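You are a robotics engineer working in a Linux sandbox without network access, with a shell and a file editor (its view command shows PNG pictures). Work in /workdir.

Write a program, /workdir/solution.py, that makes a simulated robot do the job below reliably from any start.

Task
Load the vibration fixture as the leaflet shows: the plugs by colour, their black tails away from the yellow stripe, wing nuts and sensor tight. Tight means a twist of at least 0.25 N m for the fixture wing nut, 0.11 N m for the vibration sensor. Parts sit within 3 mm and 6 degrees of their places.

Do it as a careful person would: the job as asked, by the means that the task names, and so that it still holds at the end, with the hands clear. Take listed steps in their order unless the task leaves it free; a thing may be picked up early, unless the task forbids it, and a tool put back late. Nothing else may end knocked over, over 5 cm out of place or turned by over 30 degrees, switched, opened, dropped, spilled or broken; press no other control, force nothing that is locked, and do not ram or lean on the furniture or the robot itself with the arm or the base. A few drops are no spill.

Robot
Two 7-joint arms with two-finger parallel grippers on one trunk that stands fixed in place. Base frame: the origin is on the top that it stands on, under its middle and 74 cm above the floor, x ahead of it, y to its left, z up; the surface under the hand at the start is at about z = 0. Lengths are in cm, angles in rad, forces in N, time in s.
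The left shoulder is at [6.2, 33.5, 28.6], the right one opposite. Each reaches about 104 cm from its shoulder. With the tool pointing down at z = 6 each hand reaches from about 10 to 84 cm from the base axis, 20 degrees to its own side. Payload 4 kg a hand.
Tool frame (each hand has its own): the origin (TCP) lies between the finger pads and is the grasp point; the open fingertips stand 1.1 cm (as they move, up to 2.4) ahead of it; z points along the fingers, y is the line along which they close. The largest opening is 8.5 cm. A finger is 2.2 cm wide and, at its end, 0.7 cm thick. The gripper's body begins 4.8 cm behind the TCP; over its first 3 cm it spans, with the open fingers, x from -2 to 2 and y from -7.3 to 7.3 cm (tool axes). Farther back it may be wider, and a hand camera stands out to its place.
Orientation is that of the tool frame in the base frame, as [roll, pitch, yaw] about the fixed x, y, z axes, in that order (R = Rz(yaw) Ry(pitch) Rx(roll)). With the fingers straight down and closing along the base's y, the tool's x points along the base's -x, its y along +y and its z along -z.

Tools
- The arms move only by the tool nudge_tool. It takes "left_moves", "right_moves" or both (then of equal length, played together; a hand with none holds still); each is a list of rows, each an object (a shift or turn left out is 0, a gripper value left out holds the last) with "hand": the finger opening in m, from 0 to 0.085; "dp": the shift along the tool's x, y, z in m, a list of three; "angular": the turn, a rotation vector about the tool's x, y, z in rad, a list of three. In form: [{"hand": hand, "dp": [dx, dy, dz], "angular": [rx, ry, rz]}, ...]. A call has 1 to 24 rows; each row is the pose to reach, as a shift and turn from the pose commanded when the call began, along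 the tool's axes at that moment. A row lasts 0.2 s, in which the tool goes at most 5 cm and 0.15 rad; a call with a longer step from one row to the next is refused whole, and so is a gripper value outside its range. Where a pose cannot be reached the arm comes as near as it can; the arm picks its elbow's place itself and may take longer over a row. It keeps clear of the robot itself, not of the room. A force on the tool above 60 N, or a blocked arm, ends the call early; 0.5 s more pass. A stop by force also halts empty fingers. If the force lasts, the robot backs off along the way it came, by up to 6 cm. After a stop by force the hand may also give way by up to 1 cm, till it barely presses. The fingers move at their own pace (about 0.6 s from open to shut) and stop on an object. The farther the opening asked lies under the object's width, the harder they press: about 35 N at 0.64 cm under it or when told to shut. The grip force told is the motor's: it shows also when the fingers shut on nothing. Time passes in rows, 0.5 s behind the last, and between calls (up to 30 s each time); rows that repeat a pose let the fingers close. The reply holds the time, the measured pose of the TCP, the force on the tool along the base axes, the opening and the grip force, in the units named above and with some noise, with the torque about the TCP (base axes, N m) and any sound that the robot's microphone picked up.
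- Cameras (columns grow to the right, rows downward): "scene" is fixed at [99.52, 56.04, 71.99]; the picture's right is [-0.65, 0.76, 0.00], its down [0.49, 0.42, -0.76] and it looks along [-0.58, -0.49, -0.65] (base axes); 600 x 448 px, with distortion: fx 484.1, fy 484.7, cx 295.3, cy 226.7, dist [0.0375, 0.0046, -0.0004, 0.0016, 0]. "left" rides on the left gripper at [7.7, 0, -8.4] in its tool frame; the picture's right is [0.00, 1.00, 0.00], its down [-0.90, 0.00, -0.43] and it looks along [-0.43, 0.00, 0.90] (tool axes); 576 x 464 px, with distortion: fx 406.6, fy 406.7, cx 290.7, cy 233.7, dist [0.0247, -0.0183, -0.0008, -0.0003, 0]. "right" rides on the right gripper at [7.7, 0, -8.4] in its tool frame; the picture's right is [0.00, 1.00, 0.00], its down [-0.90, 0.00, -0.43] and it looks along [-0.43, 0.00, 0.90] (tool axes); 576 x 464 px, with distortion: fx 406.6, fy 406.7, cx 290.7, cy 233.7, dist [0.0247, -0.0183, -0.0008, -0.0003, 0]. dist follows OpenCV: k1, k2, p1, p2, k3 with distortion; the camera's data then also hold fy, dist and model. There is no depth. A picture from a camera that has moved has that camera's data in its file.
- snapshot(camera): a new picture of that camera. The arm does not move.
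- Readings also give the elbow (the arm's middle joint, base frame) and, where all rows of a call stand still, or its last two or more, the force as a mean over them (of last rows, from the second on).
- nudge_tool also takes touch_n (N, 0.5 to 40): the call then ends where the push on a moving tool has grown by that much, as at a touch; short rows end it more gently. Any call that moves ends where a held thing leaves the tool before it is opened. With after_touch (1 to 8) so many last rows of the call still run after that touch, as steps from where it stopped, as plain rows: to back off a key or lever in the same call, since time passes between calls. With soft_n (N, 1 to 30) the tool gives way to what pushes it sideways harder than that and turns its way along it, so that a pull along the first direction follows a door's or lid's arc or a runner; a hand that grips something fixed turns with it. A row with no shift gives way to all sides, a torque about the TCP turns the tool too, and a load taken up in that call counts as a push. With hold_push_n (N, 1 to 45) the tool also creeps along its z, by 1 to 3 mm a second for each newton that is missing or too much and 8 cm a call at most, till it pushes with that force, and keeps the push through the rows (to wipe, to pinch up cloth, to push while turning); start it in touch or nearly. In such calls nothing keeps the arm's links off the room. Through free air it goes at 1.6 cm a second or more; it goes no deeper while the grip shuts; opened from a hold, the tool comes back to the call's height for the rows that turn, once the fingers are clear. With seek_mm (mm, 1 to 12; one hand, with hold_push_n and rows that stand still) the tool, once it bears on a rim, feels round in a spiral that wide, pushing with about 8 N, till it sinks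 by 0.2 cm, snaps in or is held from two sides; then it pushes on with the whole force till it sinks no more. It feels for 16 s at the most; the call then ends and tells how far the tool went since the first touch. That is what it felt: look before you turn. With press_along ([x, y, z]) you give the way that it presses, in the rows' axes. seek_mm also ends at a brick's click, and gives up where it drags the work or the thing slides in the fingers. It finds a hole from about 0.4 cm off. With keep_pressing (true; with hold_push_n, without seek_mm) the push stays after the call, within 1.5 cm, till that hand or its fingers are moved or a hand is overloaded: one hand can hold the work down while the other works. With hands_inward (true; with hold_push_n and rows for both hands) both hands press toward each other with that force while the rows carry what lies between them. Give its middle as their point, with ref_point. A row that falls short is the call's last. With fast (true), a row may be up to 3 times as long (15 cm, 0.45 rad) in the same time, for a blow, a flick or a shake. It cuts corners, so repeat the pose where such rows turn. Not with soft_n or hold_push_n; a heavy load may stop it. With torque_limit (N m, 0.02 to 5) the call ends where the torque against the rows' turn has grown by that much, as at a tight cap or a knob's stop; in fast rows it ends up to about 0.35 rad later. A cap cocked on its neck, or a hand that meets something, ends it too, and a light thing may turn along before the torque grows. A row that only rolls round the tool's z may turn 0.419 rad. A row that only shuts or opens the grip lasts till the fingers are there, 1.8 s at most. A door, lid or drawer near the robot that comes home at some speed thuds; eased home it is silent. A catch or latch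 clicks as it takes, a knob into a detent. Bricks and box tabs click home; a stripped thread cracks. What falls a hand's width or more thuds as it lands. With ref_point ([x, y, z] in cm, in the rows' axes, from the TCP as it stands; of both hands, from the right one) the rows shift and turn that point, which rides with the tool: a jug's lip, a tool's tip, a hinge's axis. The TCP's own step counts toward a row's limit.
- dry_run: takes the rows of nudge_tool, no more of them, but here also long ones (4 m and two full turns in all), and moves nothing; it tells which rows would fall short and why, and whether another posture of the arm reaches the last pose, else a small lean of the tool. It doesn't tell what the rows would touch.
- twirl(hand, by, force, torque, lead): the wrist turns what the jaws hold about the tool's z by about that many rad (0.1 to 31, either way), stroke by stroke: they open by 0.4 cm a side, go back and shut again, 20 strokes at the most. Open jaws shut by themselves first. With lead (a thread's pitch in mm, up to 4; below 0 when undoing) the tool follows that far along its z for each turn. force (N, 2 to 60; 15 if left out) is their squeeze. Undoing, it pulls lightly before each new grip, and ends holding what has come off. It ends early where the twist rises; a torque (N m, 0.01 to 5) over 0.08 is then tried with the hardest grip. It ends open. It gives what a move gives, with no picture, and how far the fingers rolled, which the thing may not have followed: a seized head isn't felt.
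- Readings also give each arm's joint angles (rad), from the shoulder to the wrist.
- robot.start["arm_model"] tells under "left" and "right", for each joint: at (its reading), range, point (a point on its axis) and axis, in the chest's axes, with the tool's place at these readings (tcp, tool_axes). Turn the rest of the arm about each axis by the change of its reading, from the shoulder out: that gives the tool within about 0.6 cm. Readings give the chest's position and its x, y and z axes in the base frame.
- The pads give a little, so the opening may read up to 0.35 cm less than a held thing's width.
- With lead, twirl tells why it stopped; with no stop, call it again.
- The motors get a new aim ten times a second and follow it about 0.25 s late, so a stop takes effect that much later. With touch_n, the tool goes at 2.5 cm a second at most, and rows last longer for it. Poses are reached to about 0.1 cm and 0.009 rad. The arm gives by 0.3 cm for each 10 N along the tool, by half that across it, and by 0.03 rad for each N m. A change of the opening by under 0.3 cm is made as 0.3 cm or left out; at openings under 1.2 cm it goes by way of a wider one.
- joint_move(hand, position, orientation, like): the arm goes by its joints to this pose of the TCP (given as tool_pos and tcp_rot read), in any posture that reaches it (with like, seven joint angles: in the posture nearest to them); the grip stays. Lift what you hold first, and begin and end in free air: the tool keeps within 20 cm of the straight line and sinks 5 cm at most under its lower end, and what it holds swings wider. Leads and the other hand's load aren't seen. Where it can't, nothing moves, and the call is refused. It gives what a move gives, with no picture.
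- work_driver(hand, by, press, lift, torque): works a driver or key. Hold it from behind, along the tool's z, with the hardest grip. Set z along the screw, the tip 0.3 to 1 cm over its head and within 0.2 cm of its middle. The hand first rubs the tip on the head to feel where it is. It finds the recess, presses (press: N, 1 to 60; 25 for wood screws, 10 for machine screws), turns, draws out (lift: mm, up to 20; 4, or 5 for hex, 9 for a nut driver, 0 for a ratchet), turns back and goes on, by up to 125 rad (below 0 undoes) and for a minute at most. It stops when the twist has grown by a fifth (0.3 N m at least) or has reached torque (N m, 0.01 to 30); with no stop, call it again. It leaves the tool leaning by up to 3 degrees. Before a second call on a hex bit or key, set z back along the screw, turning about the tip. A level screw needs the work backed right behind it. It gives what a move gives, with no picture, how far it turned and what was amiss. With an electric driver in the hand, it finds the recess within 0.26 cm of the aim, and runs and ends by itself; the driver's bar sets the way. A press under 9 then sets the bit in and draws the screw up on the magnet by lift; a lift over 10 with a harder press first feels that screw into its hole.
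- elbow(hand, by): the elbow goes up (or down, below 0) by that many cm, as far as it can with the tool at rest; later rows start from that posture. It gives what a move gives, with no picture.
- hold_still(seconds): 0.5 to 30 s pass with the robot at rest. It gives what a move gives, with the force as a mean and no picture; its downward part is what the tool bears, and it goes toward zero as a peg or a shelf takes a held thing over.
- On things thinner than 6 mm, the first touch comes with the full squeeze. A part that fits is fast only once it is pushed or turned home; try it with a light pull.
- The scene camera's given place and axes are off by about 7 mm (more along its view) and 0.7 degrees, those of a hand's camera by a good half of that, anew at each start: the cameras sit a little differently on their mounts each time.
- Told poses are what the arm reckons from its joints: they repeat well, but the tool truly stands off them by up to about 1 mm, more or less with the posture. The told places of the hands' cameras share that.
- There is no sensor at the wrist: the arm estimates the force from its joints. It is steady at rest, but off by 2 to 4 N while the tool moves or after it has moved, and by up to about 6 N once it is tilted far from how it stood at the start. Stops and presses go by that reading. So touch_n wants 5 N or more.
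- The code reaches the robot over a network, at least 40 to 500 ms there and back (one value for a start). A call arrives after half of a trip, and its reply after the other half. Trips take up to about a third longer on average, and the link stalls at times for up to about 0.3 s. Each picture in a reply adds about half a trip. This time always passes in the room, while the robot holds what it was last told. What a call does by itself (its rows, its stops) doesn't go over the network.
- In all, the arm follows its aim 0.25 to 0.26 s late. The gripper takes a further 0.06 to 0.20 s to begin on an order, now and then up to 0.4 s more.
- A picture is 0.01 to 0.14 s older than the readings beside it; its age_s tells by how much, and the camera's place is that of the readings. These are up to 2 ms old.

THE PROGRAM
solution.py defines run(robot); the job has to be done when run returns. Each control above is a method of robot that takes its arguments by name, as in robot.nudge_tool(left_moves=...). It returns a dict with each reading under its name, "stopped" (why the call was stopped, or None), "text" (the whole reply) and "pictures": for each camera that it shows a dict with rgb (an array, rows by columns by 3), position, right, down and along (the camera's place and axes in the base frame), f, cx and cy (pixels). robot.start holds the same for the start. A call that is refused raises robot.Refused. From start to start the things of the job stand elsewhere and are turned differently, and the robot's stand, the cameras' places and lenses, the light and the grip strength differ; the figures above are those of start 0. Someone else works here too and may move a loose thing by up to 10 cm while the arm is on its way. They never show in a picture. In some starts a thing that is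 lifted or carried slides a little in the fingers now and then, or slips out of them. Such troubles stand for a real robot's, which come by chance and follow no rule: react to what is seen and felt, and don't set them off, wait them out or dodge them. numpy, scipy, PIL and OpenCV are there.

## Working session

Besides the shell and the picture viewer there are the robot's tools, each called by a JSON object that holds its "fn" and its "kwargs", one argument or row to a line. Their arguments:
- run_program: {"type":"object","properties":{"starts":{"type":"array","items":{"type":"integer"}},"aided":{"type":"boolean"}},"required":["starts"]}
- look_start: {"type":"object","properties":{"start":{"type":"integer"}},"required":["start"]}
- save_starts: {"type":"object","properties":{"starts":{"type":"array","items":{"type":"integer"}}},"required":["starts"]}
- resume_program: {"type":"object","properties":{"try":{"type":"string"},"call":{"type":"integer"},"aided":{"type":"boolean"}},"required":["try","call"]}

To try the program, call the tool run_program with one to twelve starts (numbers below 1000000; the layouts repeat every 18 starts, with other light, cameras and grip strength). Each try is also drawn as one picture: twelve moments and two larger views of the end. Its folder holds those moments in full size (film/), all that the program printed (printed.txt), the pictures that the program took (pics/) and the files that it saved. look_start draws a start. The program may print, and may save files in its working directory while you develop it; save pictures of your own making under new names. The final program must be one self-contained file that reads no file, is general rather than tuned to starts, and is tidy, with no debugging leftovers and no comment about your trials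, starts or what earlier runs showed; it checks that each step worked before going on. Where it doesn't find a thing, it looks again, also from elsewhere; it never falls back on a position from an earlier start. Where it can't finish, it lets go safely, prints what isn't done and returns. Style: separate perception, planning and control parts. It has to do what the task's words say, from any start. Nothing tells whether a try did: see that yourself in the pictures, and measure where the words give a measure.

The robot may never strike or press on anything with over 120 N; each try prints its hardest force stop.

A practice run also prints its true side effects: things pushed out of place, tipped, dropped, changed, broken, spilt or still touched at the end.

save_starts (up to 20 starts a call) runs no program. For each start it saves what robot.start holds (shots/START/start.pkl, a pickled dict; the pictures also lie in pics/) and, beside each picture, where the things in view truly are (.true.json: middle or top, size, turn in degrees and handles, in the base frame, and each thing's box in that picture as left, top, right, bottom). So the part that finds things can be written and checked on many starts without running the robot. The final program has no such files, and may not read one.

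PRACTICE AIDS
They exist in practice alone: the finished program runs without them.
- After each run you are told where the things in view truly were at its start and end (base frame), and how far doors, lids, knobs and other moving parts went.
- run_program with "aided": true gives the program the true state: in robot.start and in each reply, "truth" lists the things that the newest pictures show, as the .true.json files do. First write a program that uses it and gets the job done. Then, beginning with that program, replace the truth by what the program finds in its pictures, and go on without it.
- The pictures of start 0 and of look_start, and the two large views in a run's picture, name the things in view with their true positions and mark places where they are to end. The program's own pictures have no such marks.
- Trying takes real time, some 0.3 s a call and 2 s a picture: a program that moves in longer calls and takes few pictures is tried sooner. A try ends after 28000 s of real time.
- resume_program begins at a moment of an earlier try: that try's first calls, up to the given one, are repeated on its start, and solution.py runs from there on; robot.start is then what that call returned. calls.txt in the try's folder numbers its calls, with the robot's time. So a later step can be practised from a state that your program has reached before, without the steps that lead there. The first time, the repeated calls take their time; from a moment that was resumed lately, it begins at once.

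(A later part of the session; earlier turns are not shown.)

```bash
cd /workdir && wc -l src/*.py && cat src/4a_arm.py
```

```text
   408 src/1_geometry.py
   228 src/2a_view.py
   298 src/2b_find.py
   164 src/2c_scene.py
   150 src/3a_reach.py
   425 src/3b_plan.py
   114 src/4a_arm.py
   293 src/4b_work.py
   243 src/5_job.py
  2323 total
# ======================================================================================
# Control
# ======================================================================================

class Trouble(Exception):
    """A step did not work."""


class Slipped(Exception):
    """What the hand held has left it."""


class Arm:
    """One arm with its gripper and camera; keeps track of the commanded pose (its aim)."""

    def __init__(self, robot, side):
        self.robot, self.side = robot, side
        self.reach = Reach(robot.start, side)
        self.reply, self.bias = robot.start, np.zeros(3)
        self.aim = self.pose
        self.mount = np.eye(4)
        self.load, self.holds = None, None

    def reading(self, name):
        return np.array(self.reply[f'{self.side}_{name}'], float)

    @property
    def pose(self):
        rotation = Rotation.from_euler('xyz', self.reading('tcp_rot')).as_matrix()
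        return frame(self.reading('tool_pos') + self.bias, rotation)

    @property
    def width(self):
        return float(self.reading('width'))

    def accept(self, reply, goal, trust=0.0):
        """Takes note of a move's reply; returns why the move ended short of its goal, or None.

        Rows count from the commanded pose, which isn't told: so the aim moves some way (trust) toward the reading.
        """
        self.reply, stopped = reply, reply['stopped']
        distance, angle = apart(goal, self.pose)
        if not stopped and (distance > 0.5 or angle > 0.06):
            stopped = 'fell short'
        miss = np.r_[place_of(self.pose) - place_of(goal), rotation_vector(self.pose @ inverse(goal))]
        self.aim = self.pose if stopped else nudged(goal, trust * miss * (1, 1, 1, 0.6, 0.6, 0.6))
        if self.load is not None:
            self.load.pose = self.aim @ self.holds
            if 'left the tool' in (stopped or '') or self.width < 0.3:
                raise Slipped(f'the {self.load.shape.name} slipped out of the fingers')
        return stopped

    def play(self, steps, goal, opening=None, trust=0.0, **options):
        """One call of rows, each a shift and a rotation vector from the present aim."""
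        rows = [{'dp': (np.array(way) / 100).tolist(), 'angular': list(map(float, spin))} for way, spin in steps]
        if opening is not None:
            rows[0]['hand'] = float(np.clip(opening, 0, 8.5)) / 100
        return self.accept(self.robot.nudge_tool(**{f'{self.side}_moves': rows}, **options), goal, trust)

    def follow(self, poses, opening=None, **options):
        """Moves through the poses; returns why it stopped early, or None."""
        for part in np.array_split(poses, np.ceil(len(poses) / 24)):
            steps = [(place_of(step), rotation_vector(step)) for step in inverse(self.aim) @ part]
            if stopped := self.play(steps, part[-1], opening, **options):
                return stopped
        return None

    def move(self, goal, opening=None, stride=ROW_SHIFT):
        return self.follow(straight(self.aim, goal, stride=stride), opening)

    def feel(self, goal, force=6.0):
        """Moves slowly toward the goal till it touches something; returns how much of the way is left."""
        start = self.aim
        poses = straight(start, goal, stride=0.5)
        stopped = self.follow(poses, touch_n=force)
        way = place_of(goal) - place_of(start)
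        left = (place_of(goal) - place_of(self.aim)) @ unit(way)
        if stopped and "row's line" in stopped:
            self.aim = frame(-left * unit(way)) @ goal
        return left

    def roll(self, angle, step, sink=0.0, **options):
        """Turns about the tool's axis while sinking along it."""
        count = int(np.ceil(abs(angle) / step))
        steps = [((0, 0, sink * k), (0, 0, angle * k)) for k in np.arange(1, count + 1) / count]
        return self.play(steps, self.aim @ shift(z=sink) @ about_z(angle), **options)

    def grip(self, opening):
        self.follow([self.aim] * 2, opening)

    def release(self, opening):
        self.load = None
        self.grip(opening)

    def swing_to(self, goal):
        """Goes by the joints to a pose in free air, ending with the elbow up."""
        return self.accept(self.robot.joint_move(
            hand=self.side, position=place_of(goal).tolist(), like=self.reach.posture(goal)[0].tolist(),
            orientation=Rotation.from_matrix(goal[:3, :3]).as_euler('xyz').tolist()), goal)

    def raise_elbow(self):
        posture = self.reach.posture(self.aim)
        if posture is not None and posture[1][2] - self.reading('elbow')[2] > 3:
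            self.accept(self.robot.elbow(hand=self.side, by=float(posture[1][2] - self.reading('elbow')[2])), self.aim)

    def look(self):
        """A picture with the arm at rest; the arm's position readings are kept in step with its camera's."""
        self.follow([self.aim])
        view = View(self.robot.snapshot(camera=self.side)['pictures'][self.side], self.width, self.mount)
        drift = 0.4 * (place_of(view.tool) - place_of(self.pose))
        self.bias, self.aim = self.bias + drift, frame(drift) @ self.aim
        return view
```

```bash
cd /workdir && cat src/4b_work.py
```

```text
SURVEY = {'left': [(72, 16), (54, 28), (42, 8), (24, 26), (18, 2)],
          'right': [(20, -22), (30, -50), (42, -28), (66, -6)]}
CALIBRATION_VIEWS = ((30, -2, 0.35), (25, -1, 0.35), (36, 0, 0.0), (30, 0, 0.5), (25, 1, 0.35), (30, 2, 0.35))
SAFE_HEIGHT = 38.0


class Worker:
    """The skills of the two arms: looking round, picking, putting down, mounting and screwing."""

    def __init__(self, robot):
        self.robot = robot
        self.arms = [Arm(robot, 'left'), Arm(robot, 'right')]
        self.scene = Scene()
        self.planner = Planner(self.scene, self.arms)
        self.active = None

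    # Moving about

    def rest_pose(self, arm):
        outward = np.sign(arm.reach.shoulder[1])
        return shift(30, 55 * outward, 42) @ about_z(PI + 0.73 * outward) @ DOWN

    def clear_away(self):
        """Takes both hands up and out of the way."""
        for arm in self.arms:
            arm.move(raised(arm.aim, max(42 - arm.aim[2, 3], 0)))
            arm.swing_to(self.rest_pose(arm))

    def park(self):
        if self.active is not None:
            self.travel(self.active, self.rest_pose(self.active), 8.5)
            self.active = None

    def wind_up(self):
        """Sets down whatever is still held, and takes the hands clear."""
        for arm in self.arms:
            if arm.load is not None:
                self.let_go(arm)
        self.park()

    def travel(self, arm, goal, opening=None):
        """Brings an arm to a pose by a clear way, after parking the other."""
        if arm is not self.active:
            self.park()
            self.active = arm
        for attempt in range(4):
            space = self.planner.space(arm, max(arm.width, opening or 0), arm.load, arm.holds)
            poses = space.route(arm.aim, goal)
            stopped = arm.follow(poses, opening, trust=min(0.3 + 0.1 * len(poses), 0.8)) if poses else 'no clear way'
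            if not stopped:
                arm.raise_elbow()
                return
            if not poses and opening is not None and arm.width > opening + 0.3:
                arm.grip(opening)
            elif attempt or stopped != 'fell short':
                self.withdraw(arm)
        raise Trouble(f'the {arm.side} arm could not get to its place ({stopped})')

    def withdraw(self, arm):
        """Lifts the hand clear, toward the shoulder where it must, and swings the arm to its rest."""
        inward = unit((arm.reach.shoulder - place_of(arm.aim)) * (1, 1, 0))
        for height in (min(arm.aim[2, 3] + 10, SAFE_HEIGHT), SAFE_HEIGHT):
            lifted = [frame(inward * way) @ raised(arm.aim, max(height - arm.aim[2, 3], 0)) for way in range(0, 25, 3)]
            arm.move(next((pose for pose in lifted if arm.reach.posture(pose)), lifted[0]))
        arm.swing_to(self.rest_pose(arm))

    # Looking round

    def view_of(self, arm, target, distance, turned=0.0, slanted=0.0):
        """A list with one picture of a spot, or an empty one if the arm can't get a look at it."""
        for tool in self.planner.viewpoints(arm, np.r_[target[:2], 0], distance, turned, slanted)[:4]:
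            if self.planner.space(arm, 8.5, arm.load, arm.holds).route(arm.aim, tool):
                with suppress(Trouble):
                    self.travel(arm, tool, None if arm.load else 8.5)
                    return [arm.look()]
        return []

    def survey(self, round_number):
        """Pictures of the whole table; each further round looks from other places."""
        offset = np.array([(0, 0), (7, 7), (-7, -7)][round_number % 3])
        views = {arm: [view for spot in SURVEY[arm.side] for view in self.view_of(arm, spot + offset, 50, round_number)]
                 for arm in self.arms}
        self.scene.take_stock(sum(views.values(), []))
        return views

    def get_bearings(self):
        """Finds the kit, and how each camera sits on its hand."""
        views = {arm: [] for arm in self.arms}
        for round_number in range(3):
            for arm, more in self.survey(round_number).items():
                views[arm] += more
            if not self.scene.missing():
                break
        if {BASE, LEAFLET} & set(self.scene.missing()):
            raise Trouble('the fixture base or the leaflet was not found')
        for arm in reversed(self.arms):
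            self.calibrate(arm)
            for view in views[arm]:
                view.remount(arm.mount)
        self.scene.sharpen(sum(views.values(), []))

    def calibrate(self, arm):
        base = self.scene.base
        for _ in range(3):
            views = [view for way in CALIBRATION_VIEWS for view in self.view_of(arm, base.middle, *way)]
            mount, support = calibrate(views, base, self.scene.besides(base)) if len(views) > 3 else (None, 0.0)
            if support > 0.4:
                arm.mount = mount
                return
            self.find_fixture(arm)
        raise Trouble(f'the {arm.side} camera could not be calibrated on the fixture base')

    def find_fixture(self, arm):
        """Looks for the fixture from farther off, in case it was moved."""
        for view in self.view_of(arm, self.scene.base.middle, 45):
            self.scene.track_fixture(view, search=True)

    def search(self, arm, thing, likely=()):
        """Looks for a thing that was moved or has fallen: from three sides, then all over the table."""
        self.scene.things.remove(thing)
        lookers = sorted(self.arms, key=lambda other: other is not arm)
        for looker, (spot, distance) in itertools.product(lookers, ((thing.middle, 32), (self.scene.base.middle, 40))):
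            views = [view for turned, slanted in ((0, 0), (1.8, 0.5), (-1.8, 0.5))
                     for view in self.view_of(looker, spot, distance, turned, slanted)]
            if len(views) > 1 and self.scene.relocate(views, thing, spot, likely):
                return
        for round_number in range(3):
            if thing.shape in self.scene.missing():
                self.survey(round_number)

    def inspect(self, arm, thing):
        """Measures a loose thing from the hand's present pose; tells whether it is still about where it was."""
        views, expected = [arm.look()], thing.middle
        if thing.shape is NUT or not thing.on_mat:
            space = self.planner.space(arm, arm.width)
            for tool in [tool for tool in (arm.aim @ shift(y=4), arm.aim @ shift(y=-4)) if space.allows(tool, 0.5)][:1]:
                arm.move(tool)
                views.append(arm.look())
        if self.scene.recognise(views, thing):
            return True
        self.search(arm, thing)
        return thing in self.scene.things and np.linalg.norm(thing.middle - expected) < 0.5

    # Picking and putting down

    def pick(self, transfer):
        """Grips a thing from the hover above it and lifts it; tells whether it is in the hand."""
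        arm, grip, thing, tool, lift = transfer.arm, transfer.grip, transfer.thing, transfer.pick, transfer.lift
        self.travel(arm, tool @ shift(z=-3.2), grip.opening)
        if grip.by_tips:
            reached = 0.3 < arm.feel(raised(tool, -0.9)) < 1.1
            arm.move(raised(arm.aim, -0.02))
        else:
            reached = arm.feel(tool) < 0.25
        if reached:
            arm.grip(grip.width - 0.6 if grip.by_tips else 0)
        if reached and (0.3 if grip.rough else grip.width - 0.3) < arm.width < grip.width + 0.35:
            beside = place_of(inverse(arm.pose) @ tool) * (not grip.by_tips)
            arm.holds = shift(beside[0], 0, beside[2]) @ grip.holds
            if thing.on_mat:
                arm.load = thing
                arm.move(lift @ arm.aim, stride=1.5)
                return True
            if transfer.in_place:
                arm.load = thing
                arm.feel(raised(arm.aim, -0.6))
                return True
            if self.work_free(arm, thing, lift):
                return True
        arm.release(grip.opening)
        arm.move(arm.aim @ shift(z=-HOVER))
        return False

    def work_free(self, arm, thing, lift):
        """Lifts a fallen part with care; tells whether it came free."""
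        start, arm.load = arm.aim, thing
        if arm.feel(lift @ start, 20.0) < 0.5:
            return True
        arm.feel(start)
        return False

    def put_down(self, transfer):
        """Sets what the hand holds on the mat, lets go and backs off."""
        arm, thing, grip = transfer.arm, transfer.thing, transfer.grip
        place = transfer.goal @ inverse(arm.holds)
        self.travel(arm, raised(place, transfer.lead))
        arm.feel(raised(place, -0.8), 5.0)
        arm.release(grip.opening + 0.6)
        arm.move(arm.aim @ shift(z=-5) if grip.rough else raised(arm.aim, 5))
        thing.pose, thing.rest, thing.failed_grips = transfer.outcome.pose, transfer.outcome.rest, []
        thing.stopovers.append(place_of(thing.floor))

    def push_out(self, shove):
        """Pushes a part along with shut fingers, gently, and backs off."""
        arm = shove.arm
        self.travel(arm, shove.start @ shift(z=-HOVER), 0.0)
        if arm.feel(shove.start) < 0.3:
            arm.feel(shove.way @ arm.aim, 12.0)
        arm.move(arm.aim @ shift(z=-HOVER))

    def let_go(self, arm):
        """Sets down what the hand holds on whatever is right under it."""
        opening = arm.width + 1.3
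        with suppress(Slipped):
            arm.feel(raised(arm.aim, -0.5 - arm.load.boxes.lowest().min()), 5.0)
        arm.release(opening)
        arm.move(raised(arm.aim, 8))

    # Mounting

    def sight(self, transfer, seat):
        """Carries the part over its seat, and measures the fixture and the part's place in the fingers."""
        arm, thing = transfer.arm, transfer.thing
        for _ in range(3):
            self.travel(arm, raised(seat(), transfer.lead) @ inverse(arm.holds))
            view = arm.look()
            thing.pose = view.tool @ arm.holds
            if not self.scene.track_held(view, thing):
                raise Trouble(f'the {thing.shape.name} is not seen in the fingers')
            arm.holds = inverse(view.tool) @ thing.pose
            if self.scene.track_fixture(view):
                return view
            self.find_fixture(arm)
        raise Trouble('the fixture is not seen where it was')

    def align(self, arm, pose):
        """Brings the held part down to a pose, again and again till the arm's readings put it there."""
        tool, half_length = pose @ inverse(arm.holds), STUD_X if arm.load.shape in BEAMS else 0.0
        for attempt in range(4):
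            if attempt:
                arm.move(raised(tool, 0.6))
            arm.follow(straight(arm.aim, tool, stride=0.6) + [tool], trust=0.7)
            reached = arm.pose @ arm.holds
            miss, twist = (place_of(pose) - place_of(reached))[:2], wrap(yaw_of(pose) - yaw_of(reached))
            if np.linalg.norm(miss) + abs(twist) * half_length < 0.06 + 0.004 * half_length + 0.015 * attempt:
                return

    def slide_on(self, arm, seat):
        """Lowers a saddle or the bar over both studs; tells whether it got down to its seat."""
        self.align(arm, raised(seat, STUD_TOP + 0.5 - seat[2, 3]))
        goal = raised(seat, -0.5) @ inverse(arm.holds)
        for force in (6.0, 10.0, 14.0):
            arm.feel(goal, force)
            height = arm.load.pose[2, 3]
            if height < seat[2, 3] + 0.3:
                return True
            if height > STUD_TOP - 0.5:
                break
        return False

    def lay_in(self, arm, seat):
        """Lowers a plug into its pocket; tells whether it got down between the ribs."""
        self.align(arm, raised(seat, 1.4))
        return arm.feel(raised(seat, -0.05) @ inverse(arm.holds), 5.0) < 0.65

    def start_on(self, arm, seat):
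        """Sets a nut or the sensor on its stud; tells whether the stud went into it."""
        thread = THREADS[arm.load.shape]
        self.align(arm, raised(seat, thread.stud + 0.6))
        touched = arm.feel(raised(seat, thread.entry - 0.5) @ inverse(arm.holds)) > 0.1
        return touched and arm.load.pose[2, 3] < seat[2, 3] + (thread.entry + thread.stud) / 2

    def screw_down(self, arm, seat, stroke):
        """Turns a started part stroke by stroke; tells whether it became tight."""
        shape, holds = arm.load.shape, arm.holds
        thread, arm.load = THREADS[shape], None
        centred = frame(place_of(arm.pose @ holds), arm.aim[:3, :3])
        arm.move(raised(arm.aim, 0.1))
        lowest, sink = (seat @ inverse(holds))[2, 3], thread.pitch * stroke / (2 * PI)
        for number in range(int((thread.entry + 0.5) / sink)):
            start, left = arm.aim, stroke
            step = 0.4 if (number + 3) * sink < thread.entry else 0.2
            while left > 0.03 and arm.roll(left, step, np.clip(arm.aim[2, 3] - lowest, 0, sink * left / stroke),
                                           torque_limit=thread.stop_twist):
                if self.proves_tight(arm, thread):
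                    return True
                left = stroke - apart(start, arm.aim)[1]
            arm.grip(thread.opening)
            arm.roll(-stroke, 0.4)
            arm.move(raised(centred, arm.aim[2, 3] - centred[2, 3]))
            arm.grip(NUT_SPAN - 0.7 if shape is NUT and stroke < PI and number % 2 == 0 else 0)
            if arm.width < 1.0:
                break
        return False

    def proves_tight(self, arm, thread):
        """Takes a fresh grip, so that no twist is left in the arm, and tries if the part bears the proof twist."""
        squeeze = arm.width - 0.7
        arm.grip(thread.opening)
        arm.grip(squeeze)
        return 'torque' in (arm.roll(0.45, 0.05, torque_limit=thread.proof_twist) or '')
```

```bash
cd /workdir && cat src/5_job.py; cat build.sh; cat dev/harness.py; cat dev/ed.py
```

```text
# ======================================================================================
# The job
# ======================================================================================

# As the leaflet shows them: with the yellow stripe in front, from left to right.
PLUG_ROWS = (('blue', 'orange', 'grey'), ('grey', 'blue', 'orange'))
MOST_ROUNDS, MOST_DEAD_ENDS = 160, 6


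@dataclass(eq=False)
class Task:
    """One part to mount: its seat is given in the frame of the part that carries it, in all equivalent turns."""
    name: str
    shape: Shape
    carrier: object  # the task whose part carries this one; None for the base
    seat: np.ndarray
    turns: int
    part: Thing = None


def leaflet_steps():
    """The leaflet's steps in their order, each a list of tasks that may be done in any order."""
    steps = []
    for layer, (level, colours) in enumerate(zip(('lower', 'upper'), PLUG_ROWS)):
        saddle = Task(f'{level} saddle', SADDLE, None, shift(z=PLATE + layer * SLEEVE), 2)
        steps += [[saddle], [
            Task(f'{level} {colour} plug', PLUGS[colour], saddle,
                 shift(slot * POCKET_PITCH, 0, SADDLE_FLOOR + PLUG_WIDTH / 2) @ about_z(PI / 2), 1)
            for slot, colour in enumerate(colours, -1)]]
    bar = Task('clamp bar', BAR, None, shift(z=PLATE + 2 * SLEEVE), 2)
    nuts = [Task(f'{side} wing nut', NUT, None, shift(x, 0, bar.seat[2, 3] + BAR_THICKNESS), 12)
            for side, x in (('left', -STUD_X), ('right', STUD_X))]
    return steps + [[bar], nuts, [Task('vibration sensor', SENSOR, bar, shift(z=BAR_THICKNESS), 12)]]


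class Job(Worker):
    """Works through the leaflet, checking each part before going on to the next."""

    def __init__(self, robot):
        super().__init__(robot)
        self.steps = leaflet_steps()
        self.current = self.inspected = None
        self.reviewed, self.dead_ends = False, 0

    def undone(self):
        return [task for step in self.steps for task in step if task.part is None]

    def seats(self, task):
        carrier = task.carrier.part if task.carrier else self.scene.base
        return [carrier.pose @ task.seat @ about_z(2 * PI * k / task.turns) for k in range(task.turns)]

    def landings(self, task):
        """The poses that a part would take if it fell right onto its seat or stud."""
        if task.shape in THREADS:
            return [raised(seat, THREADS[task.shape].entry) for seat in self.seats(task)[:task.turns // 2]]
        return self.seats(task)[:1]

    def loose(self, task):
        return [thing for thing in self.scene.all(task.shape) if not thing.mounted]

    def do_all(self):
        self.clear_away()
        self.get_bearings()
        for _ in range(MOST_ROUNDS):
            tasks = self.open_tasks()
            if not tasks:
                return
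            for shape in {task.shape for task in tasks} & set(self.scene.missing()):
                raise Trouble(f'a {shape.name} is nowhere to be seen')
            try:
                if move := self.next_transfer(tasks):
                    self.work_on(*move)
                else:
                    self.get_unstuck(tasks[self.dead_ends % len(tasks)])
            except self.robot.Refused as refusal:
                print(f'Trying again: {refusal}.')
        raise Trouble('too many attempts were needed')

    def open_tasks(self):
        """The undone tasks of the first step that has any."""
        for step in self.steps:
            for task in step:
                self.count_if_seated(task)
            tasks = [task for task in step if task.part is None]
            if tasks:
                return tasks
        return []

    def work_on(self, task, transfer):
        """Takes a close look at the part, so that the transfer can be planned anew; after that, carries it out."""
        arm, thing = transfer.arm, transfer.thing
        inspected, self.inspected, self.current = self.inspected == (arm, thing), None, thing
        try:
            if inspected:
                self.reviewed = False
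                self.carry_out(task, transfer)
            elif thing.shape in BEAMS and thing.on_mat and not self.reviewed:
                self.reviewed = True
                self.review_plugs(arm)
            else:
                self.travel(arm, self.planner.outlook(transfer), transfer.grip.opening)
                self.inspected = (arm, thing) if self.inspect(arm, thing) else None
        except Trouble as trouble:
            print(f'Trying again: {trouble}.')
            thing.failed_grips.append(transfer.grip.name)

    def review_plugs(self, arm):
        """Looks at the top row of plugs before it is covered; a plug that has left its pocket is to do again."""
        row = [step for step in self.steps if all(task.part for task in step)][-1:]
        doubted = [task for step in row for task in step]
        for turned in (0.0, 1.6):
            for view in self.view_of(arm, self.scene.base.middle, 30, turned) if doubted else ():
                self.scene.track_fixture(view)
                doubted = [task for task in doubted if not self.seen_seated(view, task)]
        parts = [task.part for task in doubted]
        for task, part in zip(doubted, parts):
            task.part, part.mounted = None, False
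        for task, part in zip(doubted, parts):
            self.search(arm, part, self.landings(task))

    def seen_seated(self, view, task):
        return self.scene.track_part(view, task.part) and self.seat_number(task, task.part) is not None

    def seat_number(self, task, thing):
        """Which of the task's equivalent seats a thing lies on, if any."""
        misses = [apart(seat, thing.pose) for seat in self.seats(task)]
        return next((number for number, (way, angle) in enumerate(misses) if way < 0.22 and angle < 0.07), None)

    def count_if_seated(self, task):
        """Counts a task as done once a loose part has been seen to lie on its seat."""
        for thing in self.loose(task) if task.shape not in THREADS else ():
            number = self.seat_number(task, thing)
            if number is not None and task.part is None:
                thing.pose = levelled(thing.pose @ about_z(PI * number), self.seats(task)[0][2, 3])
                thing.mounted, task.part = True, thing

    def on_stud(self, task, thing):
        """Whether a thing is a nut or sensor that was seen to sit upright on the task's stud."""
        x, y, z = place_of(inverse(self.seats(task)[0]) @ thing.pose)
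        return (thing.shape in THREADS and np.hypot(x, y) < 0.3 and -0.5 < z < THREADS[thing.shape].stud - 0.2
                and thing.pose[2, 2] > 0.97)

    def next_transfer(self, tasks):
        """The next task and move, or None: first for a part on its stud, then the one last handled, then any."""
        ways = []
        for task in tasks:
            for thing in filter(lambda thing: self.on_stud(task, thing), self.loose(task)):
                thing.pose = levelled(frame(place_of(self.seats(task)[0]), thing.pose[:3, :3]), thing.pose[2, 3])
                ways.append((task, [thing], [thing.pose]))
        ways += [(task, [self.current], self.seats(task)) for task in tasks if self.current in self.loose(task)]
        ways += [(task, self.loose(task), self.seats(task)) for task in tasks]
        for task, things, seats in ways:
            transfers = list(filter(None, (self.planner.plan(thing, seats) for thing in things)))
            if transfers:
                return task, min(transfers, key=lambda transfer: transfer.cost)
        return None

    def get_unstuck(self, task):
        """For a part that no grip can take: pushes it out of its nook if that is possible, and looks at it anew."""
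        self.dead_ends += 1
        if self.dead_ends > MOST_DEAD_ENDS:
            raise Trouble(f'no way was found to take a {task.shape.name} to its seat')
        thing = min(self.loose(task), key=lambda thing: np.linalg.norm(thing.middle - self.scene.base.middle))
        if shove := self.planner.shove(thing):
            thing.failed_grips.append(shove.name)
            with suppress(Trouble):
                self.push_out(shove)
        self.search(self.active or self.arms[0], thing, self.landings(task))

    def carry_out(self, task, transfer):
        """Does one transfer; a part that won't go on is put back, and one that gets away is looked for."""
        arm, thing, in_place = transfer.arm, transfer.thing, transfer.in_place
        origin = Thing(thing.shape, thing.pose, thing.rest)
        try:
            if not self.pick(transfer):
                thing.failed_grips.append(transfer.grip.name)
            elif transfer.outcome:
                self.put_down(transfer)
                if not transfer.grip.rough:
                    return
            elif self.mount(task, transfer, in_place):
                return
        except Slipped as slip:
            print(f'Looking for it: {slip}.')
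            arm.release(transfer.grip.opening + 0.6)
        except (Trouble, self.robot.Refused):
            if arm.load is not None and not self.put_back(transfer, origin):
                self.search(arm, thing, self.landings(task))
            raise
        self.search(arm, thing, self.landings(task))

    def put_back(self, transfer, origin):
        """Returns the held part to the mat where it lay, else lets it go; tells whether it got back."""
        with suppress(Trouble, Slipped, self.robot.Refused):
            if origin.on_mat:
                self.put_down(Transfer(transfer.thing, transfer.arm, transfer.grip, origin.pose, 0.0, origin))
                return True
        self.let_go(transfer.arm)
        return False

    def mount(self, task, transfer, in_place):
        """Mounts the held part and lets go; tells whether it is tight, or is seen where it was left."""
        arm, thing = transfer.arm, transfer.thing
        seat = self.seats(task)[0] if in_place else self.bring_on(task, transfer)
        tight = thing.shape in THREADS and self.screw_down(arm, seat, transfer.stroke)
        arm.release(transfer.grip.opening)
        arm.move(raised(arm.aim, 7))
        view, thing.pose = arm.look(), seat
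        self.scene.track_fixture(view)
        if task.carrier:
            self.scene.track_part(view, task.carrier.part)
        thing.pose = min(self.seats(task), key=lambda pose: apart(pose, seat)[1])
        if tight:
            self.scene.track_turn(view, thing)
            thing.mounted, task.part = True, thing
        elif thing.shape not in THREADS and self.scene.track_part(view, thing):
            self.count_if_seated(task)
        return thing.mounted

    def bring_on(self, task, transfer):
        """Puts the held part on its seat or stud, trying beside the measured place if need be; returns the seat."""
        arm, shape = transfer.arm, transfer.thing.shape
        number = np.argmin([apart(seat, transfer.goal)[1] for seat in self.seats(task)])
        skill = self.start_on if shape in THREADS else self.slide_on if shape in BEAMS else self.lay_in
        for offset in trial_offsets(shape):
            view = self.sight(transfer, lambda: self.seats(task)[number])
            if task.carrier:
                self.scene.track_part(view, task.carrier.part)
            seat = self.seats(task)[number]
            if skill(arm, seat @ offset):
                return seat
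            arm.move(raised(seat, transfer.lead) @ inverse(arm.holds), stride=1.0)
        raise Trouble(f'the {task.name} did not go onto its seat')


def run(robot):
    job = Job(robot)
    try:
        job.do_all()
    except (Trouble, Slipped, robot.Refused) as trouble:
        print(f'Stopped: {trouble}. Not done: {", ".join(task.name for task in job.undone())}.')
    with suppress(Trouble, robot.Refused):
        job.wind_up()
#!/bin/bash
cd /workdir
python - "$1" <<'P'
import glob,sys
text='\n\n\n'.join(open(f).read().strip('\n') for f in sorted(glob.glob('src/*.py')))+'\n'
if sys.argv[1]!='final': text+=open('dev/harness.py').read()
compile(text,'solution.py','exec'); open('solution.py','w').write(text); print(text.count('\n'),'lines')
P


# ---- development harness ----
import pickle, time, traceback, functools
_log = open('log.txt', 'w'); _depth = [0]; _meta = []; _job = [None]; _truth = [None]; _sim = [0]
_open = [False]
def P(*a):
    print('\n' * _open[0] + '  ' * _depth[0] + ' '.join(map(str, a)), file=_log, flush=True, end='' if a[0] == '.' else '\n'); _open[0] = a[0] == '.'
def _r(x, n=2): return np.round(np.asarray(x, float), n).tolist()
def _s(x):
    if isinstance(x, Thing): return f'<{x.shape.name} {x.rest} {_r(x.middle)} yaw {np.degrees(yaw_of(x.floor)):.1f} t{np.degrees(np.arccos(min(x.floor[2, 2], 1))):.0f} s{x.score:.2f}/{x.support:.2f}>'
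    if isinstance(x, Transfer): return f'<T {x.arm.side} {_s(x.thing)} grip {_r(x.grip.name)} to {_r(place_of(x.goal), 1)} {x.outcome.rest if x.outcome else "seat"} st{x.stroke:.1f} c{x.cost:.1f}>'
    if isinstance(x, Shove): return f'<S {x.arm.side} {_s(x.thing)} {x.name} way {_r(place_of(x.way))} c{x.cost:.1f}>'
    if isinstance(x, Arm): return x.side
    if isinstance(x, Thread): return ''
    if isinstance(x, Task): return x.name
    if isinstance(x, View): return f'v{x.n}'
    if isinstance(x, np.ndarray): return str(_r(place_of(x)) if x.shape == (4, 4) else _r(x))
    if isinstance(x, (list, tuple)): return '[' + ','.join(map(_s, x[:9])) + ']'
    if isinstance(x, float): return f'{x:.2f}'
    if isinstance(x, dict) or callable(x): return '..'
    return str(x)[:90]
def _truth_of(t):
    T = [u for u in _truth[0] or [] if t.shape.name.split()[-1] in u['name'] and t.shape.name.split()[0] in u['name']]
    if not T: return ''
    u = min(T, key=lambda u: np.linalg.norm(np.array(u['centre']) - t.middle)); return f"TRUE {u['centre']} yaw {u['yaw']} tilt {u['tilt']} z {u['foot_top_z']}"
def _trace(cls, name, brief=False):
    f = getattr(cls, name)
    @functools.wraps(f)
    def g(self, *a, **k):
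        if not brief: P(name, *map(_s, a))
        before = [(x, x.pose.copy()) for x in a if isinstance(x, Thing)] or ([(self.base, self.base.pose.copy())] if name == 'track_fixture' else [])
        _depth[0] += 1; t = time.process_time()
        try: r = f(self, *a, **k)
        except Exception as e:
            P('!!', type(e).__name__, e); raise
        finally: _depth[0] -= 1
        more = ''.join(f' d{_r(place_of(inverse(p) @ x.pose))} r{_r(np.degrees(rotation_vector(inverse(p) @ x.pose)), 1)} sup{x.support:.2f} {_truth_of(x)}' for x, p in before if cls is Scene)
        if brief: P(name, *map(_s, a), '->', _s(r), more, f'cpu{time.process_time() - t:.1f}')
        elif r is not None: P('=>', name, _s(r))
        if cls is Scene and _meta: _meta[-1]['after'] = _state()
        return r
    setattr(cls, name, g)
def _state(): return [(t.shape.name, t.pose.copy(), t.rest, t.mounted) for t in _job[0].scene.things]
for n in 'survey calibrate search inspect pick put_down push_out let_go work_free withdraw sight slide_on lay_in start_on screw_down proves_tight'.split():
    if hasattr(Worker, n): _trace(Worker, n)
for n in ('mount', 'put_back', 'review_plugs', 'get_unstuck'): _trace(Job, n)
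_trace(Job, 'next_transfer', True)
for n in 'take_stock sharpen recognise relocate track_fixture track_part track_held track_turn'.split(): _trace(Scene, n, True)
_accept = Arm.accept
def _accept2(self, reply, goal, trust=0.0):
    self.reply = reply; p = self.pose
    print(' e', _r(place_of(p) - place_of(goal)), _r(rotation_vector(p @ inverse(goal)) * 1000, 0), file=_log, flush=True); _open[0] = False
    return _accept(self, reply, goal, trust)
Arm.accept = _accept2
_look = Arm.look
def _look2(self):
    v = _look(self); v.n = len(_meta)
    _meta.append(dict(side=self.side, tool=v.tool, width=v.opening, mount=self.mount, state=_state(), truth=_truth[0], time=_sim[0], holds=self.holds))
    pickle.dump(_meta, open('meta.pkl', 'wb')); return v
Arm.look = _look2
DROP = 0.0
OVER = {NUT: 0.1, SENSOR: 0.1, SADDLE: 0.35, BAR: 0.6, **{s: 0.0 for s in PLUGS.values()}}
_sight = Worker.sight
def _sight2(self, transfer, seat):
    """practice only: let the part fall somewhere over the fixture"""
    arm, thing = transfer.arm, transfer.thing
    if _rng.random() < OVER.get(thing.shape, 0):
        for _ in range(10):
            spot = apply(self.scene.base.pose, (_rng.uniform(-10, 10), _rng.uniform(-5, 5), 0))
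            pose = raised(seat(), transfer.lead); pose[:2, 3] = spot[:2]; goal = pose @ inverse(arm.holds)
            if self.planner.space(arm, arm.width + 1, thing, arm.holds).route(arm.aim, goal):
                self.travel(arm, goal); P('INJECTED at', _r(apply(inverse(self.scene.base.pose), spot), 1))
                arm.load = None; arm.grip(arm.width + 1.0); thing.pose = pose
                raise Slipped(f'INJECTED {thing.shape.name}')
    return _sight(self, transfer, seat)
Worker.sight = _sight2
_rng = np.random.default_rng(); _fuse = [None, None, 0]
def _drop_now(n, k):
    """practice only: open the fingers at a random moment of a carry"""
    arm = next((a for a in _job[0].arms if a.load is not None), None) if _job[0] and hasattr(_job[0], 'arms') else None
    if arm is None: _fuse[0] = None; return False
    if _fuse[0] is None:
        _fuse[:] = [arm, _rng.integers(6, 26) if _rng.random() < DROP else 1e9, 0]
    rows = k.get(arm.side + '_moves')
    if not rows: return False
    weight = min(1.0, 10 / len(rows)); left = (_fuse[1] - _fuse[2]) / weight; _fuse[2] += len(rows) * weight
    if left >= len(rows): return False
    i = max(int(left), 0); rows[i]['hand'] = min(arm.width + 1.0, 8.5) / 100; del rows[i + 2:]; k.pop('touch_n', None); _fuse[1] = 1e9
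    if len(rows) < i + 2: rows.append(dict(rows[-1]))
    return True
class _Robot:
    def __init__(s, r): s._r = r; s.start = r.start; s.Refused = r.Refused
    def __getattr__(s, n):
        def call(**k):
            drop = _drop_now(n, k)
            r = getattr(s._r, n)(**k)
            if drop: r = dict(r, stopped='INJECTED: the held thing left the tool')
            _truth[0] = r.get('truth', _truth[0]); _sim[0] = r.get('time_s', _sim[0])
            h = k.get('hand') or ('left' if 'left_moves' in k else 'right' if 'right_moves' in k else None)
            if h:
                rows = k.get(h + '_moves', []); st = (r['stopped'] or '').replace('stopped in ', '').split(';')[0].replace('the force on the tool changed by as much as was asked', 'TOUCH')[:60]
                opts = {a: b for a, b in k.items() if a not in ('left_moves', 'right_moves', 'hand', 'position', 'orientation', 'like')}
                snd = [l for l in r['text'].split('\n') if 'sound' in l.lower() or 'heard' in l.lower()]
                P('.', r['time_s'], n[:5], h[0], len(rows), *([f"h{rows[0]['hand'] * 100:.1f}"] if rows and 'hand' in rows[0] else []), opts or '', r[h + '_tool_pos'], 'w', r[h + '_width'], 'F', r[h + '_wrist_force'], 'Mz', r[h + '_moment'][2], 'q', _r(r[h + '_joint angles'][2::2], 1), st, *snd)
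            return r
        return call
_run = run
_init = Job.__init__
def _init2(self, robot): _job[0] = self; _init(self, robot)
Job.__init__ = _init2
def run(robot):
    t = time.time()
    try: _run(_Robot(robot))
    except Exception:
        P(traceback.format_exc()); print(traceback.format_exc()[-600:])
    pickle.dump(_meta, open('meta.pkl', 'wb'))
    P('END sim', _sim[0], 'real', round(time.time() - t), 'cpu', round(time.process_time()), 'undone', [t.name for t in _job[0].undone()])
def sub(f,a,b):
    f='/workdir/src/'+f if '/' not in f else f
    s=open(f).read(); assert s.count(a)==1,(f,a,s.count(a)); open(f,'w').write(s.replace(a,b))
def redef(f,name,new,indent=4):
    """replace the def/class block called name"""
    import re
    f='/workdir/src/'+f; L=open(f).read().split('\n'); pad=' '*indent
    i=[k for k,l in enumerate(L) if re.match(pad+r'(def|class) '+name+r'\b',l)]; assert len(i)==1,(name,i); i=i[0]
    j=i+1
    while j<len(L) and (not L[j].strip() or L[j].startswith(pad+' ')): j+=1
    while not L[j-1].strip(): j-=1
    L[i:j]=new.strip('\n').split('\n') if new.strip() else []; open(f,'w').write('\n'.join(L))
```

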